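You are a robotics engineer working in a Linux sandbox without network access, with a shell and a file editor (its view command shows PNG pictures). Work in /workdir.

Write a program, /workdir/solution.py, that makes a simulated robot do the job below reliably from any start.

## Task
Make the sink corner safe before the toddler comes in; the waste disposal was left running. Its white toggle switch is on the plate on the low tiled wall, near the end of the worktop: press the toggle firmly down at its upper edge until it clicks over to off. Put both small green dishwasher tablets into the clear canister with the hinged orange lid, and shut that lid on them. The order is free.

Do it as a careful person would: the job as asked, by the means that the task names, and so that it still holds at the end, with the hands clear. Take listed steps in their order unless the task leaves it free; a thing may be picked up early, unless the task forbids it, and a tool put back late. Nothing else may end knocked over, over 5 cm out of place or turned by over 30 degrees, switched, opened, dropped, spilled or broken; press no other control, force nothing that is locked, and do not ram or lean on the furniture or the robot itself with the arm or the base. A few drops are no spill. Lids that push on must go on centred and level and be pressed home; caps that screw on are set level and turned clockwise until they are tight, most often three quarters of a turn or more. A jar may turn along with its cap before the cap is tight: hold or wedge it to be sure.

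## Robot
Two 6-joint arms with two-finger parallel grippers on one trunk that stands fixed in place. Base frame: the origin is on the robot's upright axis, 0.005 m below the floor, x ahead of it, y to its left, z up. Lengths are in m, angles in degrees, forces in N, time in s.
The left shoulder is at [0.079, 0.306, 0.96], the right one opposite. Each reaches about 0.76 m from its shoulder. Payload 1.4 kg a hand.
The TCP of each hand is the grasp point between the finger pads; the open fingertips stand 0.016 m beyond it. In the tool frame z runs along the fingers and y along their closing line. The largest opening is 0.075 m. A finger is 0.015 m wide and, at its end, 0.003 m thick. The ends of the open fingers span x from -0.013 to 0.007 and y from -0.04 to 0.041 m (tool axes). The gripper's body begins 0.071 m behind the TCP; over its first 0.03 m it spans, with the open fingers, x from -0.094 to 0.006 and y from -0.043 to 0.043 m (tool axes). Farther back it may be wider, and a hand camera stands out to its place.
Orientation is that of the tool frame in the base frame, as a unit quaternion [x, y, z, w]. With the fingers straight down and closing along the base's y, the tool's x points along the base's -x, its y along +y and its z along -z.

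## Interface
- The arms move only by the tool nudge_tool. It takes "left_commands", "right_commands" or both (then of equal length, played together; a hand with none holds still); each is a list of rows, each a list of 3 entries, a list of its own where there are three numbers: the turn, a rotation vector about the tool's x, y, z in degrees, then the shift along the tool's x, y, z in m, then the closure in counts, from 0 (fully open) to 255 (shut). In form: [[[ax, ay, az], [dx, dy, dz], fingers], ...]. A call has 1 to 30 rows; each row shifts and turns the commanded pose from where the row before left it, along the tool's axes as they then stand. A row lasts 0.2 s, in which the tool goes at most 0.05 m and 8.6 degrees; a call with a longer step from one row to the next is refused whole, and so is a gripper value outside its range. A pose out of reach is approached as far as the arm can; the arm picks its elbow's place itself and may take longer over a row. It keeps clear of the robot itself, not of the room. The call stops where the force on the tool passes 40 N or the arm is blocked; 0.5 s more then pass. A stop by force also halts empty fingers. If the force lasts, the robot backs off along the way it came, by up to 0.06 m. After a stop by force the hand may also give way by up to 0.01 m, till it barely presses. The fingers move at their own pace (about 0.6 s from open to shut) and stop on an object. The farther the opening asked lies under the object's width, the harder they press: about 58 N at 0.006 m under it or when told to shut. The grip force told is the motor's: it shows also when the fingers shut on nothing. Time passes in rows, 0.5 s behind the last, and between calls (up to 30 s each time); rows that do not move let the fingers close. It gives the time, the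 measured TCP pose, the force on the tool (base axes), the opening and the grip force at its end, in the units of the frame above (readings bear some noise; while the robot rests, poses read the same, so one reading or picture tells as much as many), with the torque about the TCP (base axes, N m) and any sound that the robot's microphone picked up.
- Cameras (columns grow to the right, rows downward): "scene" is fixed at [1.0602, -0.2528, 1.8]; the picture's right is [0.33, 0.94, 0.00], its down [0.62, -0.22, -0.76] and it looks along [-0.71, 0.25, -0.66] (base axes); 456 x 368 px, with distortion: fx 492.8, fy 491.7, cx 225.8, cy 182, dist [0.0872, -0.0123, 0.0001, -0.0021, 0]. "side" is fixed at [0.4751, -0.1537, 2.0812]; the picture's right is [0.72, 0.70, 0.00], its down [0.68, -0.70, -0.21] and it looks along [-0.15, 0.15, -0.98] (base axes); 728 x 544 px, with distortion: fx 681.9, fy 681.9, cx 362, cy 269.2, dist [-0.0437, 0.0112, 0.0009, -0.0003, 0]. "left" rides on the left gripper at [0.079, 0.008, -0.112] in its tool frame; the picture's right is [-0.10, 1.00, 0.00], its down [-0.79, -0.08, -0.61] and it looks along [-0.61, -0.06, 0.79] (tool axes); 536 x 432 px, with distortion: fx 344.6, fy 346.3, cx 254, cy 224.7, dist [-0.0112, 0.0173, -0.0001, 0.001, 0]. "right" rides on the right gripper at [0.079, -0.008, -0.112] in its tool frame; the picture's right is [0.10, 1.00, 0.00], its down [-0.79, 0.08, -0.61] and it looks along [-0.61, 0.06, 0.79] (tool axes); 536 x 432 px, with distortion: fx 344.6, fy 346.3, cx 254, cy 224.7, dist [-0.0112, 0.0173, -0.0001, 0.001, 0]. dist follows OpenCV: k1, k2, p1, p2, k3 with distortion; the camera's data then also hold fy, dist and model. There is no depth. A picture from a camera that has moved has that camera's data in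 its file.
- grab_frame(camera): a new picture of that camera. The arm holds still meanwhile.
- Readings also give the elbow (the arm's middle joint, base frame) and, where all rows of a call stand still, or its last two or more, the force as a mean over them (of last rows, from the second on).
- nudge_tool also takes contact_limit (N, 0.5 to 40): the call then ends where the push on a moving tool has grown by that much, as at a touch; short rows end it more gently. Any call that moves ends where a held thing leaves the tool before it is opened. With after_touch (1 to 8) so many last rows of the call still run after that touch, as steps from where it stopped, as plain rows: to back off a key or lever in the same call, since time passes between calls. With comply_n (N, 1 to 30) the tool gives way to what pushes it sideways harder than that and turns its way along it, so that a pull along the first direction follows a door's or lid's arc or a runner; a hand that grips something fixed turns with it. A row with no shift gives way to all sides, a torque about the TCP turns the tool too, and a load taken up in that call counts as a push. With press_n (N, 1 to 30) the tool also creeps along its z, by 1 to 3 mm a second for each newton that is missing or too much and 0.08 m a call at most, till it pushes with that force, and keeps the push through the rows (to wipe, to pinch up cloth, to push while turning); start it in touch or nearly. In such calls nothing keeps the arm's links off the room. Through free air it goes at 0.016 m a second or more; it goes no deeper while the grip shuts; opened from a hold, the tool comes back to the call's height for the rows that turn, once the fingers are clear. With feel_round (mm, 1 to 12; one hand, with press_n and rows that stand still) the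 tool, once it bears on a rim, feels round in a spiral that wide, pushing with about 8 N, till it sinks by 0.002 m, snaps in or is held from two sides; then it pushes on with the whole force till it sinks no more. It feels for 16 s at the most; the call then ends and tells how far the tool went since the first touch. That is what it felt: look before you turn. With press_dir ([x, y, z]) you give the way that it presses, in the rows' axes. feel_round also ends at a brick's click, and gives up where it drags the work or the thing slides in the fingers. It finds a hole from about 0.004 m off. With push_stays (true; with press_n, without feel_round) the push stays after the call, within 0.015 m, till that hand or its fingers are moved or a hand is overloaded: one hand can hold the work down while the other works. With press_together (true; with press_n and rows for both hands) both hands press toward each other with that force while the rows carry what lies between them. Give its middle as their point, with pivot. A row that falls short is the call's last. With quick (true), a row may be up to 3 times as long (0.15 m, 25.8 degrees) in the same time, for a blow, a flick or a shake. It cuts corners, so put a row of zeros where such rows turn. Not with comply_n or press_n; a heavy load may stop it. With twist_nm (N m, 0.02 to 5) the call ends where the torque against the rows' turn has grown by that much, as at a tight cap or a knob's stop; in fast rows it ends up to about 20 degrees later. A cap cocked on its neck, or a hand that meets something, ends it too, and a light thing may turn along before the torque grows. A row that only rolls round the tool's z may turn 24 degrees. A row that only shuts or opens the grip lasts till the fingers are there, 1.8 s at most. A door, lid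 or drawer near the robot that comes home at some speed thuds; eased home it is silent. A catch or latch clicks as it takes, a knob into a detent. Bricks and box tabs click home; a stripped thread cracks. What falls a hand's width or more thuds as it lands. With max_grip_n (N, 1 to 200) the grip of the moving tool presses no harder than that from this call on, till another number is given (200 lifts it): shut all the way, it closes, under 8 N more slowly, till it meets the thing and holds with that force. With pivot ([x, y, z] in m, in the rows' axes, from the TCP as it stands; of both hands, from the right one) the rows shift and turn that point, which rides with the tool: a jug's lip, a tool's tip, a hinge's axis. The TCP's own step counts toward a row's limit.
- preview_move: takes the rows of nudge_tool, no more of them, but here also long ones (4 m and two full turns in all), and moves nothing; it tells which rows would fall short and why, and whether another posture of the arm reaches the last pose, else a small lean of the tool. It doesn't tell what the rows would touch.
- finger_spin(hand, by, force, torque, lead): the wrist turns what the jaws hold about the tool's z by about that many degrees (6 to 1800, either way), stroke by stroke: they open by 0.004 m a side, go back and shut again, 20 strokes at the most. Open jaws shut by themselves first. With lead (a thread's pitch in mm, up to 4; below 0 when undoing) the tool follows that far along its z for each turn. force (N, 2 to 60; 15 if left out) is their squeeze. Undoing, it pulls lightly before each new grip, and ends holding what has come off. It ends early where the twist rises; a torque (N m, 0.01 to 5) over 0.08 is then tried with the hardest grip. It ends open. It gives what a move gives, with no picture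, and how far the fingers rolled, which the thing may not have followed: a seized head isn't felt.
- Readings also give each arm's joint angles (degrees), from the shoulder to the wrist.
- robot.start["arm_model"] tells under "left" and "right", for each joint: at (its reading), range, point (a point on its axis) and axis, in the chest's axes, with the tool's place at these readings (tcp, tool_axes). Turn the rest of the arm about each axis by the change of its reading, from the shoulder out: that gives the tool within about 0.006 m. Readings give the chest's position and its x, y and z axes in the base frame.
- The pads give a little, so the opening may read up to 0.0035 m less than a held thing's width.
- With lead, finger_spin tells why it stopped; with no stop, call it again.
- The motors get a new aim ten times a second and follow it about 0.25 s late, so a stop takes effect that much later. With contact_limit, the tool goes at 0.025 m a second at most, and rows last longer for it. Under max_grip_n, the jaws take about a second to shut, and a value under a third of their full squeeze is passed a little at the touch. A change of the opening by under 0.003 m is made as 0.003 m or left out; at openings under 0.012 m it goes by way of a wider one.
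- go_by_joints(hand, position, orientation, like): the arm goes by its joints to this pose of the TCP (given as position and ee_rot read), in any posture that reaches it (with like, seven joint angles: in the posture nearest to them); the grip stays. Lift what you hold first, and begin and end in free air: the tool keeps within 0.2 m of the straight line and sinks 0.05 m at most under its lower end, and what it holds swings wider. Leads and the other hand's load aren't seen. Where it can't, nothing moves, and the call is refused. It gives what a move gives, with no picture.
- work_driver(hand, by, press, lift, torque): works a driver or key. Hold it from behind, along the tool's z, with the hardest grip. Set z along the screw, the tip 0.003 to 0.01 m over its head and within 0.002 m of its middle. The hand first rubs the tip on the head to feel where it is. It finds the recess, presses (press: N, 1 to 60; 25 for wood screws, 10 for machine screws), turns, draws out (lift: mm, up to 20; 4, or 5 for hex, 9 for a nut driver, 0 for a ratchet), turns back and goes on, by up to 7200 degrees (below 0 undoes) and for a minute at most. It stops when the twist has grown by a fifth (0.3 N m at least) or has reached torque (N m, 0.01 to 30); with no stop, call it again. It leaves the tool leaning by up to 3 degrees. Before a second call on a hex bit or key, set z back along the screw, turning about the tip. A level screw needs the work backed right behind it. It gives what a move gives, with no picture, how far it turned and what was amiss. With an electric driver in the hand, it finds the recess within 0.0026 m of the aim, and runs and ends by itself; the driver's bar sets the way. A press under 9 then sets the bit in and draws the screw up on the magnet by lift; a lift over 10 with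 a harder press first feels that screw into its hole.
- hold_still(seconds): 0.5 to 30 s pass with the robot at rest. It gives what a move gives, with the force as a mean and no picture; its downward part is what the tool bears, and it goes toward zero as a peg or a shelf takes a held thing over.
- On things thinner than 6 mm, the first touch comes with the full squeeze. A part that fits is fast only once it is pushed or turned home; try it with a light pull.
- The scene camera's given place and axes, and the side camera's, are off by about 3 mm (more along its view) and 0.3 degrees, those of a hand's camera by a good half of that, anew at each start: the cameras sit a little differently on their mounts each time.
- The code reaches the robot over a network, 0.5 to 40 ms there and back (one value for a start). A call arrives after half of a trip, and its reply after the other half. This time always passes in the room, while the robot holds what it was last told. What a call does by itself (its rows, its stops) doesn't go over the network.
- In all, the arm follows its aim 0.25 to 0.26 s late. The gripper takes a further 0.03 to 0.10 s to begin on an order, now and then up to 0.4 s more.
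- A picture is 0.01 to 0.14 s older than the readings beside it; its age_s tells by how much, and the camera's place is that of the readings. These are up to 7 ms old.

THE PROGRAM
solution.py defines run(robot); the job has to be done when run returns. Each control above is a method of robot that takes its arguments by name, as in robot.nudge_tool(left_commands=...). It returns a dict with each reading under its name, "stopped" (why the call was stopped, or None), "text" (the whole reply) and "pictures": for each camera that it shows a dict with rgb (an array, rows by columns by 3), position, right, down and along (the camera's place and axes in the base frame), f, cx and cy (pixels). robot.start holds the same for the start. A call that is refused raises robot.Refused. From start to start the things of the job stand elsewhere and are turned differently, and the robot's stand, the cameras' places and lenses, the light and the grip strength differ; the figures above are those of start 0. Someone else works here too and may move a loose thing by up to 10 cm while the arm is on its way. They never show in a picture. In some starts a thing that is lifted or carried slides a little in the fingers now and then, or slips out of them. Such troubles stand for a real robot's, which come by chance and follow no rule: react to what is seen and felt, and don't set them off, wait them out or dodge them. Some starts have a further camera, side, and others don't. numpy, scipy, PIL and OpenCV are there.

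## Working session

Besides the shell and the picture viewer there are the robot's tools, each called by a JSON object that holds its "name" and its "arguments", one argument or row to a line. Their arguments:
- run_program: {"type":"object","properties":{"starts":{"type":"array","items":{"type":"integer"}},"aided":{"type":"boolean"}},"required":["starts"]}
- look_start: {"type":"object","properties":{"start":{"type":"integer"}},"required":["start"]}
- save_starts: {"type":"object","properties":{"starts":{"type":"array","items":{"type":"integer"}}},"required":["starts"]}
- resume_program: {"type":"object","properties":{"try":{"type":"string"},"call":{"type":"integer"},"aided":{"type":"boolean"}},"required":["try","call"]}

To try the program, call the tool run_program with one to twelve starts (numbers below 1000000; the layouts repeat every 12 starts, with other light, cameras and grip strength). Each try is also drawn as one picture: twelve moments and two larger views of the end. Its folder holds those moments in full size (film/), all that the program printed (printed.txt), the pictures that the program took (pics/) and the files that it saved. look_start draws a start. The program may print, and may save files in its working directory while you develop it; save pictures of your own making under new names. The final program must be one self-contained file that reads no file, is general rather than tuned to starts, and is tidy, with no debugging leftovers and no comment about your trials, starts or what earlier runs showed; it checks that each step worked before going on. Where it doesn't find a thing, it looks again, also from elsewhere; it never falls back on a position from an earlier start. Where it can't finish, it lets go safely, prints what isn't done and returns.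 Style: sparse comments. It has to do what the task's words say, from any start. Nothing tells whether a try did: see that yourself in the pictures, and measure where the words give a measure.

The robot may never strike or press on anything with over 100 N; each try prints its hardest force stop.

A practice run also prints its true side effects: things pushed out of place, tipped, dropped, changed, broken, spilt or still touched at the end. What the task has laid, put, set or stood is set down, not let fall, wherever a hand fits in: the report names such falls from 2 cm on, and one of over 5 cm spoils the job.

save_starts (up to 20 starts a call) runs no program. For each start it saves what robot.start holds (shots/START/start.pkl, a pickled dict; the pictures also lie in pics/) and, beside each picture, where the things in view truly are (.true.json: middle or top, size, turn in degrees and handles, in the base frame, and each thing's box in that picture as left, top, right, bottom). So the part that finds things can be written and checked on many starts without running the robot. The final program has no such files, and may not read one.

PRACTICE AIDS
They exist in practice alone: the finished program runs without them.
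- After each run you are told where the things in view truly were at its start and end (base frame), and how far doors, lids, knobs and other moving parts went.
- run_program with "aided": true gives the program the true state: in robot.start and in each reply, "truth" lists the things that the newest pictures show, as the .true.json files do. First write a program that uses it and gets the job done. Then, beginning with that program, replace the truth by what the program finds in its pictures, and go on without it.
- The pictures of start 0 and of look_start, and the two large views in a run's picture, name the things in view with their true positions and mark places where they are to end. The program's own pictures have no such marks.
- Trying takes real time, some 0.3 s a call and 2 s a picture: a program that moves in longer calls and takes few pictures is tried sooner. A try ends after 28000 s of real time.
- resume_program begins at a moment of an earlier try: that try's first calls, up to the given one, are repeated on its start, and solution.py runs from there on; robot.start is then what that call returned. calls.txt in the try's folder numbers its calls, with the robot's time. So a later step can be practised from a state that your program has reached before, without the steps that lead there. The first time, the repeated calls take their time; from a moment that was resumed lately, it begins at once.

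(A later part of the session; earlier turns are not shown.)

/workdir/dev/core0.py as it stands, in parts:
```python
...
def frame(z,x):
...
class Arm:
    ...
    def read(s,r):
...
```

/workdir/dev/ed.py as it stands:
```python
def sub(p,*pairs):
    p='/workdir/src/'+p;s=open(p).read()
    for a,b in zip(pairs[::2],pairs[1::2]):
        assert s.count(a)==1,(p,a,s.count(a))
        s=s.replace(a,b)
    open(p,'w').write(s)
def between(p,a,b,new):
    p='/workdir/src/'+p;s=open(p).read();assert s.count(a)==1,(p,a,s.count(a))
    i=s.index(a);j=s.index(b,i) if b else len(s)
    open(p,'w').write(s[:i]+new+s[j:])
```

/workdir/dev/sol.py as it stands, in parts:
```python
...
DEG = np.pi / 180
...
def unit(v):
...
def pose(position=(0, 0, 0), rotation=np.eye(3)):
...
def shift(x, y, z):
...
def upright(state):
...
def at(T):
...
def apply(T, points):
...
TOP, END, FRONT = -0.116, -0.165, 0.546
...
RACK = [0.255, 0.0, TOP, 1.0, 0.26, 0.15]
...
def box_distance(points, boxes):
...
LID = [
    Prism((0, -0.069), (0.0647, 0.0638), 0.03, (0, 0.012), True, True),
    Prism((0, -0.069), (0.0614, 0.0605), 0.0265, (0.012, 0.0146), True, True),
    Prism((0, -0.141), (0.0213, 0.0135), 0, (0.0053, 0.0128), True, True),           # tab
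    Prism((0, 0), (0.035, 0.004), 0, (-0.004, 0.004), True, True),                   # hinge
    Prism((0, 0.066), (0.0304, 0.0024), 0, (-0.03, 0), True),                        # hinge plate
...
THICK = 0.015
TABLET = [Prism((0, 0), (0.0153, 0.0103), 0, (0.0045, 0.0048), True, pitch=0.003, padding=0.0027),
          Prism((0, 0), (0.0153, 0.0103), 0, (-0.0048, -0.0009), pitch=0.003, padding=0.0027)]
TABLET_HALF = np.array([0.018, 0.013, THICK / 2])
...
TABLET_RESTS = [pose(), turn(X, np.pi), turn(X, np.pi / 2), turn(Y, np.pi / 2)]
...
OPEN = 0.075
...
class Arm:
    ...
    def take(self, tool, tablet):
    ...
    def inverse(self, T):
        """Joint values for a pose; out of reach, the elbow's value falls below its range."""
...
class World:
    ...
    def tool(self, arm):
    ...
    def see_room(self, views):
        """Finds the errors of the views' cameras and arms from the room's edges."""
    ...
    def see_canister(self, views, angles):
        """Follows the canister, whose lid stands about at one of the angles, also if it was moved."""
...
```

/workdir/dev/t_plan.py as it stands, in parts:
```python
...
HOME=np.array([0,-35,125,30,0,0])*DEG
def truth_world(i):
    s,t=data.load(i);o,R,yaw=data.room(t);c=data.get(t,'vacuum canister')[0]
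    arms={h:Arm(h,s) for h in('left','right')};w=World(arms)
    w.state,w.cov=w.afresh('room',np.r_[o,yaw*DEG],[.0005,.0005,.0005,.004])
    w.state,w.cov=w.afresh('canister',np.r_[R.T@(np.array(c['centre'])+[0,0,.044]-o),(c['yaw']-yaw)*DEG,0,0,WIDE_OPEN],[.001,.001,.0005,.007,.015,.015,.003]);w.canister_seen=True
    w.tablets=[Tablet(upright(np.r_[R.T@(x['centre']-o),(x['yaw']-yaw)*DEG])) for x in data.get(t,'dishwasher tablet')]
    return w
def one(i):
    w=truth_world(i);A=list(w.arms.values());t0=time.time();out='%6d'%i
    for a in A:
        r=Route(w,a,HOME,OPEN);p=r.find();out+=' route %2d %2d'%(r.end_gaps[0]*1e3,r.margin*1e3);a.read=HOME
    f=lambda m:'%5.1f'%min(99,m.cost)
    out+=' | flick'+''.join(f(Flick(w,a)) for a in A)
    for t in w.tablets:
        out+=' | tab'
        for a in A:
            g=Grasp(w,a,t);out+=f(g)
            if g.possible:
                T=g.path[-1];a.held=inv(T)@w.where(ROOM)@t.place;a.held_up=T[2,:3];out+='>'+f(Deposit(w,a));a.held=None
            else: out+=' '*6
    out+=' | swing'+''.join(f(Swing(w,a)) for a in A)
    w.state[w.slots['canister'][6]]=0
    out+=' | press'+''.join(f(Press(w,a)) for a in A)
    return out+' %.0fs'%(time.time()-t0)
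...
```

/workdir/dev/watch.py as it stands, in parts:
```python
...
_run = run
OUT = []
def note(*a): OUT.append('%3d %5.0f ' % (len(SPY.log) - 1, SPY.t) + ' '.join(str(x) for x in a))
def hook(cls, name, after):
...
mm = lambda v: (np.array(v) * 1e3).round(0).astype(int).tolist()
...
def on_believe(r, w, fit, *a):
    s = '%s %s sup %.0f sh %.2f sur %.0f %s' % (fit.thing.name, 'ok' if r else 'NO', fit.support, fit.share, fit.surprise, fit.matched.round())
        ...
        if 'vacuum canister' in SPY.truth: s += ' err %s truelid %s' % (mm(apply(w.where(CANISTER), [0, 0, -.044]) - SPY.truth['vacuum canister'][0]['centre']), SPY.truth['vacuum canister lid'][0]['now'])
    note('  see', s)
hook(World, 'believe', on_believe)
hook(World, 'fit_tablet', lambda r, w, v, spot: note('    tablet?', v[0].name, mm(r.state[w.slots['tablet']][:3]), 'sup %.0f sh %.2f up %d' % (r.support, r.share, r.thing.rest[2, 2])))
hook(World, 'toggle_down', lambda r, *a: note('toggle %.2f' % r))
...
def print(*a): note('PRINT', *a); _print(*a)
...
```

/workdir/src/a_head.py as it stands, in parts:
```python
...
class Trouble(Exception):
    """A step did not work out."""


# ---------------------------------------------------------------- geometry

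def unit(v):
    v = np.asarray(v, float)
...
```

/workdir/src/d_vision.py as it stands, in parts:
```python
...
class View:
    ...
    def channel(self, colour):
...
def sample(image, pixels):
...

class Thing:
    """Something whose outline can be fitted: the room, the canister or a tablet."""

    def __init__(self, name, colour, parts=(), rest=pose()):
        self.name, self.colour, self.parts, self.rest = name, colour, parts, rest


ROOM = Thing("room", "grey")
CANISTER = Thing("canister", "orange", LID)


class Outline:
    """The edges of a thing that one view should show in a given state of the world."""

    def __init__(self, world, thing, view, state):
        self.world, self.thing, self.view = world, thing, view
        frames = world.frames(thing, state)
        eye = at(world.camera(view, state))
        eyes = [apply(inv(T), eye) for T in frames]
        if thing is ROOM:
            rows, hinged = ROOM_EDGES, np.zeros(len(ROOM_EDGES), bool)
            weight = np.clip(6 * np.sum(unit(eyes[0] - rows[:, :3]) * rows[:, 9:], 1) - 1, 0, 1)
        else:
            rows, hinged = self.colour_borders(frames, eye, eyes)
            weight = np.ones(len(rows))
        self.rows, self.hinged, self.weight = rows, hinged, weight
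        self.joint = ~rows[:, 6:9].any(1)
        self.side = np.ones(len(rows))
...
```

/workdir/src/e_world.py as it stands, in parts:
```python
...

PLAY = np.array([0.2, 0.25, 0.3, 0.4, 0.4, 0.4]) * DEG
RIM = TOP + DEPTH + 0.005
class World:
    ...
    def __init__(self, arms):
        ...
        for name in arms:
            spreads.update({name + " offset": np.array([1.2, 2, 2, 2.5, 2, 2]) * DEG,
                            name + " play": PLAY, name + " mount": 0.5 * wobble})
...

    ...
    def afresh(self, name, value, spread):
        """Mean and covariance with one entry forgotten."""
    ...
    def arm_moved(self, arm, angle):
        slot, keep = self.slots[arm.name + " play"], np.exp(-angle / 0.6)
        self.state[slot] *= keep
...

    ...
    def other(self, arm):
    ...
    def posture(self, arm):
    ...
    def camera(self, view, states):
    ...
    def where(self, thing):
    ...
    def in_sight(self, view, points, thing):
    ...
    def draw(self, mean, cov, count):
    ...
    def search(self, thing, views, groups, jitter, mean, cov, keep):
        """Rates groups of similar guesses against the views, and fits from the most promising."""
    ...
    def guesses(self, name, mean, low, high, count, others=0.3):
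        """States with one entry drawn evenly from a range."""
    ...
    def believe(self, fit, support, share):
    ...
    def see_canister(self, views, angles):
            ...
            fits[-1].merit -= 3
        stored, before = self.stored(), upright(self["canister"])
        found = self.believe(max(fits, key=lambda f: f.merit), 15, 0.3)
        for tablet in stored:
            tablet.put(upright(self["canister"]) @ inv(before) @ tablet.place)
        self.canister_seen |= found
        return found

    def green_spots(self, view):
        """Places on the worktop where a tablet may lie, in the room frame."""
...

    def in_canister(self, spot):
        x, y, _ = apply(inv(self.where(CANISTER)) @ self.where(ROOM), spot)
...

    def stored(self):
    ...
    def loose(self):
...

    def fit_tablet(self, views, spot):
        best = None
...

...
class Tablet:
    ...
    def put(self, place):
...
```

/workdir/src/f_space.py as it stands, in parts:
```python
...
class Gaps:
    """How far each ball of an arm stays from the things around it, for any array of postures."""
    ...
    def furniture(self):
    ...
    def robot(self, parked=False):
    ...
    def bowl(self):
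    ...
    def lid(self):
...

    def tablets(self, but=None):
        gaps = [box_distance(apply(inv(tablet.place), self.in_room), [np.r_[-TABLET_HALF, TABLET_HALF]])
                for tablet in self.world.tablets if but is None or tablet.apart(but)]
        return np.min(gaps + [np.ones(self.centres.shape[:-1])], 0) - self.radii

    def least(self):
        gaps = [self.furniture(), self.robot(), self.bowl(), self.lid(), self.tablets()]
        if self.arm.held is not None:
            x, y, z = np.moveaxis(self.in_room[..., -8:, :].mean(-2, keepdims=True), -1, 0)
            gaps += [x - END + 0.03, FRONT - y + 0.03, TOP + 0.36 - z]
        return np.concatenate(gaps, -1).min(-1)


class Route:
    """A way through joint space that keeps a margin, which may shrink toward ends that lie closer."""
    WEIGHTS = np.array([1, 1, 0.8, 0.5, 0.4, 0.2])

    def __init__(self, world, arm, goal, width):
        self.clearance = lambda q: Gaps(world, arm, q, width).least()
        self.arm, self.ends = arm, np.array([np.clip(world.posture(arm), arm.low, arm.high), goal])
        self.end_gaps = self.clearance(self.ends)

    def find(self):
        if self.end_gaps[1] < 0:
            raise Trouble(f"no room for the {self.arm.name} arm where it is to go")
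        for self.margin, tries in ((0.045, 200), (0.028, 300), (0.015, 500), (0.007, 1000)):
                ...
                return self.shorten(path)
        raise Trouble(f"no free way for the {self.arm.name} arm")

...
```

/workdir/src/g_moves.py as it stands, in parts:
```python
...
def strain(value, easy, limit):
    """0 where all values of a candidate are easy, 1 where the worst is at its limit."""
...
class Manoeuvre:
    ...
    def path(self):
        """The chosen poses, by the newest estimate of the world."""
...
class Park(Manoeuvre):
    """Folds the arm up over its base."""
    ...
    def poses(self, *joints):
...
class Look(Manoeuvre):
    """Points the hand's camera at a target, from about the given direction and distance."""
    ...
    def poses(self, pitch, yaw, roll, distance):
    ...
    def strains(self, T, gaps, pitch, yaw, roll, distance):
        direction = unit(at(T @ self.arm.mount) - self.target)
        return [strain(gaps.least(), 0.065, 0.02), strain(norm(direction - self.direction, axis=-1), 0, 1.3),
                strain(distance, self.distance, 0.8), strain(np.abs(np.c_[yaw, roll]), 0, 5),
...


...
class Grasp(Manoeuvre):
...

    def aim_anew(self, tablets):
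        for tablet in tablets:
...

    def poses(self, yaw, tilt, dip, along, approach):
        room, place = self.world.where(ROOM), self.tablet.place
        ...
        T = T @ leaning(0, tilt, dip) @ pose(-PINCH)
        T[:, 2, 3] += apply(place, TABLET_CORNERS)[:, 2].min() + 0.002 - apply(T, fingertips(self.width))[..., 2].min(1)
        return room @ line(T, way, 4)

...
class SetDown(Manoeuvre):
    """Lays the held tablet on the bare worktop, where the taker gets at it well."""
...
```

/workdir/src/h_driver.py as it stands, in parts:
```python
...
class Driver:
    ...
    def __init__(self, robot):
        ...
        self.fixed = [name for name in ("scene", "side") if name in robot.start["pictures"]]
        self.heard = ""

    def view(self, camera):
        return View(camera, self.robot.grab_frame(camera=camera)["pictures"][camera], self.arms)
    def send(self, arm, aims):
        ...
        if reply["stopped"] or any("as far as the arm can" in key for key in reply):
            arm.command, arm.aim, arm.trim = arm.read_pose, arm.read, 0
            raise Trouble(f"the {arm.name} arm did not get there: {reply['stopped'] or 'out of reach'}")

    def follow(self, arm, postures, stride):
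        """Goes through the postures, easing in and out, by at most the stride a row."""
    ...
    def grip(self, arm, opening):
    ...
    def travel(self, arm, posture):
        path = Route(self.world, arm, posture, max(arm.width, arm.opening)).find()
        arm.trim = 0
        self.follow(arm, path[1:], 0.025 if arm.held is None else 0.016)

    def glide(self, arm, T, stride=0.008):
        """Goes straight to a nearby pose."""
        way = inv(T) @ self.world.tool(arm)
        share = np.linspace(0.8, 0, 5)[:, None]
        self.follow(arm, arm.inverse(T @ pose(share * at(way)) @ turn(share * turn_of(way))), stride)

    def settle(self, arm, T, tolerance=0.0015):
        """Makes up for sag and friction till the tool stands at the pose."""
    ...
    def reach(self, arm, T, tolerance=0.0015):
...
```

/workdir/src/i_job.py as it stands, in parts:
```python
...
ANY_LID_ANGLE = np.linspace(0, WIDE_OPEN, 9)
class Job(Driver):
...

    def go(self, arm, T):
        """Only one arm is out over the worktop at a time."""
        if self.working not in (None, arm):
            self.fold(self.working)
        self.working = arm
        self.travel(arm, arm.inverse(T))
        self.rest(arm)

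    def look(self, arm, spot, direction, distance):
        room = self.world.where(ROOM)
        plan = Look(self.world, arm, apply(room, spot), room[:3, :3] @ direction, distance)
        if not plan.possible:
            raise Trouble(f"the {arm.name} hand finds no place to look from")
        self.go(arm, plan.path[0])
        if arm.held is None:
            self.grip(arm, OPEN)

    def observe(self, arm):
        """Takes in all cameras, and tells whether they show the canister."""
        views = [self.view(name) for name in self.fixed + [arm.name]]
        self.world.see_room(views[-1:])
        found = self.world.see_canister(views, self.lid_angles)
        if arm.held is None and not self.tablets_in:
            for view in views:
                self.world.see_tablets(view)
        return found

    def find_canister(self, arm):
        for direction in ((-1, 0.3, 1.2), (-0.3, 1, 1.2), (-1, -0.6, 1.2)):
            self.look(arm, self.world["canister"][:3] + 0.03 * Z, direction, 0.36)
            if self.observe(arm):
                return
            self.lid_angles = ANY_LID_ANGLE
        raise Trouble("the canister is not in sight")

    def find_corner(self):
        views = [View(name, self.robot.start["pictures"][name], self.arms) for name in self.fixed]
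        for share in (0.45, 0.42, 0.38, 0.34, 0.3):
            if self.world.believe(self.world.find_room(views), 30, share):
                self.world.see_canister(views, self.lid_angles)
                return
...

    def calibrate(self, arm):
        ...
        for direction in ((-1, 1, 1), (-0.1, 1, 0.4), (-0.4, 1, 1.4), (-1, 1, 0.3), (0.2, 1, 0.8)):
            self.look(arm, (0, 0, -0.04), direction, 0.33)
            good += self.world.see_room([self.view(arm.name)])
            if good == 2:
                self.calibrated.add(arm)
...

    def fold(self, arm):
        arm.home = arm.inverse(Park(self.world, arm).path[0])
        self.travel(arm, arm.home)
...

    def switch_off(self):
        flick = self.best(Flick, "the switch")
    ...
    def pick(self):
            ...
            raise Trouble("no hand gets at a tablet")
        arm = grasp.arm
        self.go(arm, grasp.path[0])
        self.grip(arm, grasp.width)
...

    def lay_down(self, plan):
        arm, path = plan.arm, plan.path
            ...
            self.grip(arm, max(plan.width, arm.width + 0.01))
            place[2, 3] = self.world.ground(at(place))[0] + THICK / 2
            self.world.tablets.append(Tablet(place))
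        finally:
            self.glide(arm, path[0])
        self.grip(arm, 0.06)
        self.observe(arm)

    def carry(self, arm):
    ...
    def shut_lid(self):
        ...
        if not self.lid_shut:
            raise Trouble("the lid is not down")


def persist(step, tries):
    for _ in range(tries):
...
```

View /workdir/pics/a.png

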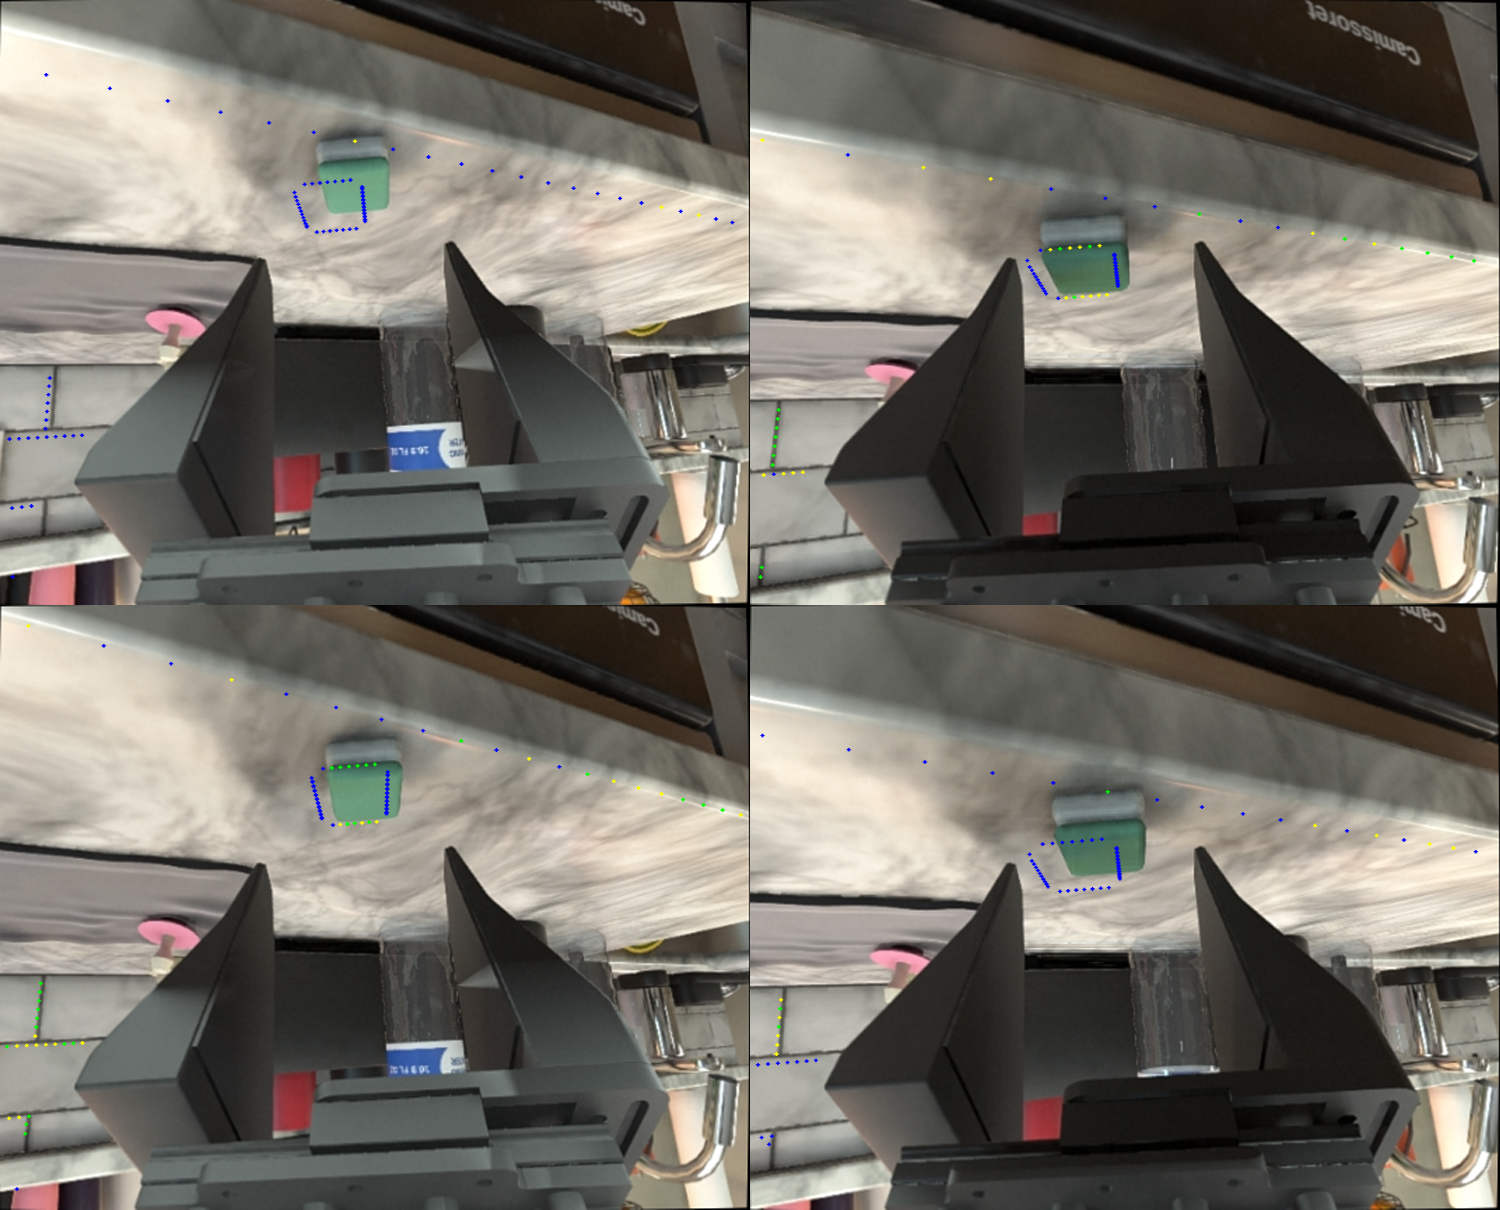

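```bash
cd /workdir/dev && export OMP_NUM_THREADS=1 OPENBLAS_NUM_THREADS=1 && python3 - <<'E'
from ed import *
between('d_vision.py','class Thing:','class Outline:','''class Thing:
    """Something whose outline can be fitted: the room, the canister or a tablet."""

    def __init__(self, name, colour, parts=()):
        self.name, self.colour, self.parts = name, colour, parts


class Tablet(Thing):
    """A tablet at a spot of the room frame, resting on one of its faces."""

    def __init__(self, spot, yaw, rest=pose()):
        super().__init__("tablet", "green", TABLET)
        self.spot, self.yaw, self.rest = spot, yaw, rest

    @property
    def place(self):
        return upright(np.r_[self.spot, self.yaw]) @ self.rest

    def apart(self, others):
        return all(norm(self.spot - other.spot) > 0.023 for other in others)


ROOM = Thing("room", "grey")
CANISTER = Thing("canister", "orange", LID)


''')
sub('e_world.py','PLAY = np.array([0.2, 0.25, 0.3, 0.4, 0.4, 0.4]) * DEG','PLAY = np.array([0.3, 0.35, 0.45, 0.45, 0.4, 0.4]) * DEG',
'np.array([1.2, 2, 2, 2.5, 2, 2]) * DEG','np.array([1.2, 2.2, 2.8, 2.8, 2, 2.3]) * DEG',
'np.exp(-angle / 0.6)','np.exp(-angle / 0.25)',
'''        stored, before = self.stored(), upright(self["canister"])
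''','''        stored, before = self.stored(), self["canister"]
''','''            tablet.put(upright(self["canister"]) @ inv(before) @ tablet.place)
''','''            tablet.spot = apply(upright(self["canister"]) @ inv(upright(before)), tablet.spot)
            tablet.yaw += self["canister"][3] - before[3]
''')
between('e_world.py','    def green_spots(self, view):','    def in_canister(self, spot):','''    def overlooked(self, view, points):
        """The pixels of points of the room, and whether the view shows them from well above."""
        to_camera = inv(self.camera(view, self.state)) @ self.where(ROOM)
        pixels = view.pixels(apply(to_camera, points))
        return pixels, (sample(view.valid, pixels) > 0.5) & (unit(at(inv(to_camera)) - points)[..., 2] > 0.5)

    def green_spots(self, view):
        """Places on the worktop where a tablet may lie, in the room frame."""
        x, y = np.meshgrid(np.arange(END - 0.02, 0.5, 0.002), np.arange(0, FRONT + 0.02, 0.002))
        grid = at(shift(x, y, TOP + THICK))
        pixels, valid = self.overlooked(view, grid)
        green = sample(view.channel("green"), pixels)
        green = np.maximum(green - np.median(np.r_[0, green[valid]]), 0) * valid
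        peaks = cv2.GaussianBlur(green, (0, 0), 4) - cv2.GaussianBlur(green, (0, 0), 14)
        eye = at(inv(self.where(ROOM)) @ self.camera(view, self.state))
        spots = []
        while peaks.max() > 2.5 and len(spots) < 4:
            spot = grid.reshape(-1, 3)[peaks.argmax()]
            peaks[norm(grid - spot, axis=2) < 0.022] = 0
            if box_distance(np.linspace(spot, eye, 100), [RACK]).min() > 0:
                spots.append(spot)
        return spots

''')
between('e_world.py','    def fit_tablet(self, views, spot):',None,'''    def fit_tablet(self, view, spot):
        best = None
        for rest in TABLET_RESTS:
            ground, doubt = self.ground(spot)
            middle = np.r_[spot[:2], ground + np.abs(rest[2, :3]) @ TABLET_HALF]
            mean, cov = self.afresh("tablet", [*middle, 0], [0.05, 0.05, doubt, 30])
            span = np.array([0.014, 0.014, 0])
            groups = [self.guesses("tablet", mean, [*middle - span, yaw], [*middle + span, yaw + 20 * DEG], 200, 0)
                      for yaw in np.arange(0, 180, 20) * DEG]
            jitter = self.jitter("tablet", [0.002, 0.002, 0, 0.1], 0)
            fit = self.search(Tablet(middle, 0, rest), [view], groups, jitter, mean, cov, 2)
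            if best is None or fit.share > best.share + 0.08 and fit.support > 0.8 * best.support:
                best = fit
            if best.share > 0.52:
                break
        return self.placed(best)

    def placed(self, fit):
        fit.thing.spot, (fit.thing.yaw,) = np.split(fit.state[self.slots["tablet"]], [3])
        return fit

    def see_tablets(self, views):
        """Notes the tablets that the views show, and forgets loose ones that they show to be gone."""
        fits = []
        for view in views:
            spots = self.green_spots(view)
            fits += [self.fit_tablet(view, spot) for spot in spots]
            for tablet in self.loose():
                rim = tablet.spot + 0.02 * np.array([X, Y, -X, -Y])
                shown = self.overlooked(view, rim)[1] & self.in_sight(view, apply(self.where(ROOM), rim), ROOM)
                if shown.all() and all(norm(spot - tablet.spot) > 0.025 for spot in spots):
                    self.tablets.remove(tablet)
        seen = []
        for fit in sorted(fits, key=lambda fit: -fit.merit):
            tablet, clear = fit.thing, fit.support > 18 and fit.share > 0.48
            if fit.support > 9 and fit.share > 0.4 and tablet.apart(seen) and (clear or tablet.apart(self.tablets)):
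                seen.append(tablet)
                former = self.stored() if self.in_canister(tablet.spot) else [
                    old for old in self.loose() if not tablet.apart([old])]
                if former:
                    self.tablets.remove(min(former, key=lambda old: norm(old.spot - tablet.spot)))
        self.tablets += seen

    def track(self, tablet, view):
        """Learns where the hand stands against a tablet, and tells whether that still lies at its spot."""
        mean, cov = self.afresh("tablet", [*tablet.spot, tablet.yaw], [0.005, 0.005, self.ground(tablet.spot)[1], 0.12])
        groups = [self.draw(mean, scale * cov, 400) for scale in (0.3, 0.6, 1, 1.5, 2, 3)]
        fit = self.search(tablet, [view], groups, 0.1 * cov, mean, cov, 3)
        return self.believe(fit, 12, 0.45) and bool(self.placed(fit))
''')
between('f_space.py','    def tablets(self, but=None):','class Route:','''    def tablets(self, but=None):
        gaps = [box_distance(apply(inv(tablet.place), self.in_room), [np.r_[-TABLET_HALF, TABLET_HALF]])
                for tablet in self.world.tablets if but is None or tablet.apart([but])]
        return np.min(gaps + [np.ones(self.centres.shape[:-1])], 0) - self.radii

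    def things(self):
        """The least gap in the room; a held tablet also has to stay low over the worktop."""
        gaps = [self.furniture(), self.bowl(), self.lid(), self.tablets()]
        if self.arm.held is not None:
            x, y, z = np.moveaxis(self.in_room[..., -8:, :].mean(-2, keepdims=True), -1, 0)
            gaps += [x - END + 0.03, FRONT - y + 0.03, TOP + 0.36 - z]
        return np.concatenate(gaps, -1).min(-1)


''')
sub('f_space.py','''        self.clearance = lambda q: Gaps(world, arm, q, width).least()
        self.arm, self.ends = arm, np.array([np.clip(world.posture(arm), arm.low, arm.high), goal])
        self.end_gaps = self.clearance(self.ends)
''','''        self.world, self.arm, self.width = world, arm, width
        self.ends = np.array([np.clip(world.posture(arm), arm.low, arm.high), goal])
        self.end_gaps = self.clearance(self.ends)

    def clearance(self, q):
        gaps = Gaps(self.world, self.arm, q, self.width)
        return np.minimum(gaps.things(), gaps.robot().min(-1))
''')
sub('g_moves.py','strain(gaps.least(), 0.065, 0.02)','strain(gaps.things(), 0.065, 0.02)')
between('g_moves.py','    def aim_anew(self, tablets):','    def poses(self, yaw, tilt, dip, along, approach):','')
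E
sed -n 1,60p t_start.py
```

```text
from sol import *
import data,time,sys
np.set_printoptions(precision=1,suppress=True,linewidth=200)
_b=World.believe
def b(s,f,*a): s.last=f;return _b(s,f,*a)
World.believe=b
_f=World.fit_tablet
def ft(s,*a): f=_f(s,*a);s.tf.append(f);return f
World.fit_tablet=ft
def one(a):
    i,cams=a
    s,t=data.load(i);o,R,yaw=data.room(t)
    arms={h:Arm(h,s) for h in('left','right')};w=World(arms);V=[View(c,s['pictures'][c],arms) for c in cams];w.tf=[]
    t0=time.time();f=w.find_room(V);ok=w.believe(f,30,.3);t1=time.time()
    e=np.r_[(w['room'][:3]-o)*1e3,w['room'][3]/DEG-yaw]
    ok2=w.see_canister(V,[WIDE_OPEN]);g=w.last;c=data.get(t,'vacuum canister')[0];T=w.where(CANISTER);t2=time.time()
    e2=np.r_[(apply(T,[0,0,-.044])-c['centre'])*1e3,wrap(np.arctan2(T[1,0],T[0,0])-c['yaw']*DEG)/DEG]
    for v in V: w.see_tablets(v)
    e3=[]
    for tb in data.get(t,'dishwasher tablet'):
        P=[w.where(ROOM)@x.place for x in w.tablets]
        e3.append(min([(norm(at(T)-tb['centre'])*1e3,abs(wrap(np.arctan2(T[1,0],T[0,0])-tb['yaw']*DEG,np.pi)/DEG),T[2,2]) for T in P],default=(99,99,0)))
    e3=np.array(e3)
    if not(ok and ok2) or norm(e[:3])>22 or abs(e[3])>1.5 or norm(e2[:3])>22 or abs(e2[3])>8 or len(w.tablets)!=2 or e3.max()>15 or e3[:,2].min()<.9: print(i,cams,ok,e,'%.0f %.2f'%(f.support,f.share),ok2,e2,'%.0f %.2f'%(g.support,g.share),len(w.tablets),e3.ravel(),['%.0f %.2f'%(x.support,x.share) for x in w.tf],flush=True)
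    return np.r_[e,f.support,100*f.share,f.surprise,e2,g.support,100*g.share,g.surprise,e3.max(0)[:2],100*w.tf[0].share if w.tf else 0,t1-t0,t2-t1,time.time()-t2]
if __name__=='__main__':
    from multiprocessing import Pool
    r=np.array(Pool(2).map(one,[(i,sys.argv[1].split(',')) for i in data.starts()[:int(sys.argv[2])]]))
    print(np.array([r.min(0),np.median(r,0),r.std(0),r.max(0)]))
```

```bash
cd /workdir/dev && export OMP_NUM_THREADS=1 OPENBLAS_NUM_THREADS=1 && python3 - <<'E'
from ed import *
sub('h_driver.py','''        self.heard = ""

''','''        self.heard, self.stops = "", 0

''','''            arm.command, arm.aim, arm.trim = arm.read_pose, arm.read, 0
''','''            arm.command, arm.aim, arm.trim = arm.read_pose, arm.read, 0
            self.stops += bool(reply["stopped"])
''','''        self.follow(arm, path[1:], 0.025 if arm.held is None else 0.016)
''','''        self.follow(arm, path[1:], 0.025 if arm.held is None else 0.016)
        self.rest(arm)
        if norm(at(arm.command - arm.read_pose)) > 0.04:
            arm.trim = 0
            self.follow(arm, np.array([self.world.posture(arm)]), 0.025)
            raise Trouble(f"something is in the {arm.name} arm's way")
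''')
sub('h_driver.py','''> 0.04:
            arm.trim = 0
''','''> 0.04:
''')
between('i_job.py','    def go(self, arm, T):','    def find_corner(self):','''    def go(self, arm, T):
        """Only one arm is out over the worktop at a time."""
        if self.working not in (None, arm):
            self.fold(self.working)
        self.working = arm
        self.travel(arm, arm.inverse(T))

    def fold(self, arm):
        if Gaps(self.world, arm, arm.home, OPEN).things() < 0.06:
            arm.home = arm.inverse(Park(self.world, arm).path[0])
        self.travel(arm, arm.home)

    def park(self):
        for arm in sorted(self.arms.values(), key=lambda arm: arm is not self.working):
            self.fold(arm)
        self.working = None

    def look(self, arm, spot, direction, distance):
        """Points a hand's camera at a spot of the room, if there is a place for that."""
        room = self.world.where(ROOM)
        plan = Look(self.world, arm, apply(room, spot), room[:3, :3] @ direction, distance)
        if not plan.possible:
            return False
        try:
            self.go(arm, plan.path[0])
        except NoWay:
            return False
        if arm.held is None:
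            self.grip(arm, OPEN)
        return True

    def observe(self, arm):
        """Takes in all cameras, and tells whether they show the canister."""
        views = [self.view(name) for name in self.fixed + [arm.name]]
        self.world.see_room(views[-1:])
        found = self.world.see_canister(views, self.lid_angles)
        if arm.held is None and not self.tablets_in:
            self.world.see_tablets(views)
        return found

    def find_canister(self, arm):
        for direction in ((-1, 0.3, 1.2), (-0.3, 1, 1.2), (-1, -0.6, 1.2), (0, 0, 1)):
            self.look(arm, self.world["canister"][:3] + 0.03 * Z, direction, 0.36)
            if self.observe(arm):
                return
            self.lid_angles = ANY_LID_ANGLE
        raise Trouble("the canister is not in sight")

''')
between('i_job.py','''    def fold(self, arm):
        arm.home = arm.inverse''','    def switch_off(self):','')
sub('i_job.py','''            self.look(arm, (0, 0, -0.04), direction, 0.33)
            good += self.world.see_room([self.view(arm.name)])
''','''            good += self.look(arm, (0, 0, -0.04), direction, 0.33) and self.world.see_room([self.view(arm.name)])
''')
between('i_job.py','''        arm = grasp.arm
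        self.go(arm, grasp.path[0])''','    def lay_down(self, plan):','''        arm, tablet = grasp.arm, grasp.tablet
        self.go(arm, grasp.path[0])
        self.grip(arm, grasp.width)
        try:
            self.home_in(grasp)
            self.grip(arm, 0)
            self.rest(arm)
            if not arm.gripping:
                raise Trouble("the fingers missed the tablet")
            arm.take(self.world.tool(arm), self.world.where(ROOM) @ tablet.place)
            self.world.tablets.remove(tablet)
        finally:
            if arm.held is None:
                self.grip(arm, grasp.width)
            self.glide(arm, grasp.path[0])

    def home_in(self, grasp):
        """Goes down round the tablet stage by stage, with a look at it after each."""
        arm = grasp.arm
        self.settle(arm, grasp.path[0], 0.003)
        views = [self.view(name) for name in self.fixed + [arm.name]]
        self.world.see_room(views[-1:])
        self.world.see_canister(views, self.lid_angles)
        view = views[-1]
        for stage in (-2, -1, -1, -1):
            if not (self.world.track(grasp.tablet, view) and grasp.possible):
                raise Trouble("the tablet does not lie as expected")
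            if norm(at(grasp.path[-1] - self.world.tool(arm))) < 0.004:
                return
            self.reach(arm, grasp.path[stage], 0.002)
            view = self.view(arm.name)

''')
sub('i_job.py','''            place[2, 3] = self.world.ground(at(place))[0] + THICK / 2
            self.world.tablets.append(Tablet(place))
''','''            place[2, 3] = self.world.ground(at(place))[0] + THICK / 2
            self.world.tablets.append(Tablet(at(place), np.arctan2(place[1, 0], place[0, 0])))
''','''        self.grip(arm, 0.06)
        self.observe(arm)
''','''        self.grip(arm, 0.06)
''')
between('i_job.py','def persist(step, tries):',None,'''    def let_go(self):
        arm = self.working
        if arm and arm.held is not None:
            if arm.gripping:
                plan = SetDown(self.world, arm, arm)
                if not plan.possible:
                    raise Trouble("there is no place to set the tablet down")
                self.go(arm, plan.path[0])
                self.lay_down(plan)
            arm.held = None

    def persist(self, step, tries):
        """Tries a step till it works, but no more than once after several stops by force."""
        for _ in range(tries):
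            try:
                step()
                return True
            except Trouble as trouble:
                print(f"{step.__name__}: {trouble}")
            if self.stops >= 3:
                break
        return False


def run(robot):
    job = Job(robot)
    if job.persist(job.find_corner, 1) and job.persist(job.get_ready, 3):
        job.persist(job.switch_off, 3)
        if job.persist(job.store_tablets, 12):
            job.persist(job.shut_lid, 5)
        if job.persist(job.let_go, 3):
            if not job.disposal_off:
                job.persist(job.switch_off, 3)
            job.persist(job.park, 3)
    for done, complaint in ((job.disposal_off, "the waste disposal is not switched off"),
                            (job.tablets_in, "the tablets are not both in the canister"),
                            (job.lid_shut, "the lid is not shut")):
        if not done:
            print("Not done:", complaint)
''')
sub('i_job.py','''not down")


    def let_go''','''not down")

    def let_go''')
sub('a_head.py','''    """A step did not work out."""
''','''    """A step did not work out."""


class NoWay(Trouble):
    """No free way leads to a posture."""
''')
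sub('f_space.py','raise Trouble(f"no room','raise NoWay(f"no room','raise Trouble(f"no free','raise NoWay(f"no free')
sub('g_moves.py',"min() + 0.002 - apply","min() + 0.001 - apply")
E
python3 - <<'E'
s=open('watch.py').read()
s=s.replace("v[0].name, mm(r.state","v.name, mm(r.state")
s=s.replace("    note('  see', s)","""    if fit.thing.name == 'tablet':
        a = JOB[0].working; s += ' at %s in tool %s' % (mm(w['tablet'][:3]), mm(at(inv(w.tool(a)) @ w.where(fit.thing))))
    note('  see', s)""").replace("OUT = []","OUT = []; JOB = []")
s=s.replace("hook(World, 'believe'","hook(Job, '__init__', lambda r, j, robot: JOB.append(j))\nhook(World, 'believe'")
open('watch.py','w').write(s)
s=open('t_start.py').read().replace("for v in V: w.see_tablets(v)","w.see_tablets(V)").replace("100*w.tf[0].share if w.tf else 0,","100*sorted([0,0]+[f.share for f in w.tf])[-2*len(V)],100*sorted([0]*5+[f.share for f in w.tf])[-2*len(V)-1],min(unit(at(inv(w.where(ROOM))@V[0].pose)-x.spot)[2]*100 for x in w.tablets),")
open('t_start.py','w').write(s)
s=open('t_plan.py').read().replace("Tablet(upright(np.r_[R.T@(x['centre']-o),(x['yaw']-yaw)*DEG]))","Tablet(R.T@(x['centre']-o),(x['yaw']-yaw)*DEG)")
s=s.replace("r=Route(w,a,HOME,OPEN)","a.home=a.inverse(Park(w,a).path[0]);r=Route(w,a,a.home,OPEN)").replace("a.read=HOME","a.read=a.home")
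open('t_plan.py','w').write(s)
E
python3 build.py shim.py watch.py; time python3 t_start.py scene 80
```

```text
9 ['scene'] True [ 6.9 18.3 -6.   0.1] 86 0.83 True [11.3 10.8 -4.1 -1.7] 34 0.54 2 [26.   4.1  1.  21.   2.7  1. ] ['21 0.56', '22 0.57', '21 0.56', '22 0.57']
33 ['scene'] True [-0.7  0.6 -2.7 -0.1] 151 0.54 True [ 0.9 -3.5 -2.6  0.8] 59 0.51 2 [ 4.   0.9  1.   9.  36.2  0. ] ['21 0.43', '31 0.59']
57 ['scene'] True [-0.   3.  -6.3  0. ] 80 0.78 True [ 5.4 -4.3 -4.   1.3] 42 0.63 1 [  8.2   1.2   1.  309.2  30.2   1. ] ['22 0.61', '14 0.36', '14 0.36', '22 0.61']
999901 ['scene'] False [ -780.     54.  -1022.    -48.7] 48 0.22 False [ -521.   221. -1023.    47.] 11 0.18 0 [99 99  0 99 99  0] []
500005 ['scene'] True [-6.8 -2.7  0.3  0.6] 90 0.85 True [-10.1  -3.8  -1.9   0.7] 42 0.65 2 [ 9.  22.6  1.   8.   4.   1. ] ['30 0.62', '19 0.50', '30 0.62', '25 0.47']
500008 ['scene'] False [ -820.    183.  -1021.    -41.3] 79 0.27 False [ -572.   272. -1022.    59.] 1 0.03 0 [99 99  0 99 99  0] []multiprocessing.pool.RemoteTraceback: 
"""
Traceback (most recent call last):
  File "/workdir/dev/t_start.py", line 25, in one
    return np.r_[e,f.support,100*f.share,f.surprise,e2,g.support,100*g.share,g.surprise,e3.max(0)[:2],100*sorted([0,0]+[f.share for f in w.tf])[-2*len(V)],100*sorted([0]*5+[f.share for f in w.tf])[-2*len(V)-1],min(unit(at(inv(w.where(ROOM))@V[0].pose)-x.spot)[2]*100 for x in w.tablets),t1-t0,t2-t1,time.time()-t2]
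                                                                                                                                                                                                                  ~~~^^^^^^^^^^^^^^^^^^^^^^^^^^^^^^^^^^^^^^^^^^^^^^^^^^^^^^^^^^^^^^^^^^^^^^^^^
ValueError: min() iterable argument is empty
"""

The above exception was the direct cause of the following exception:

Traceback (most recent call last):
  File "/workdir/dev/t_start.py", line 28, in <module>
    r=np.array(Pool(2).map(one,[(i,sys.argv[1].split(',')) for i in data.starts()[:int(sys.argv[2])]]))
               ~~~~~~~~~~~^^^^^^^^^^^^^^^^^^^^^^^^^^^^^^^^^^^^^^^^^^^^^^^^^^^^^^^^^^^^^^^^^^^^^^^^^^^^
ValueError: min() iterable argument is empty

real	3m54.353s
user	7m13.864s
sys	0m14.537s
```

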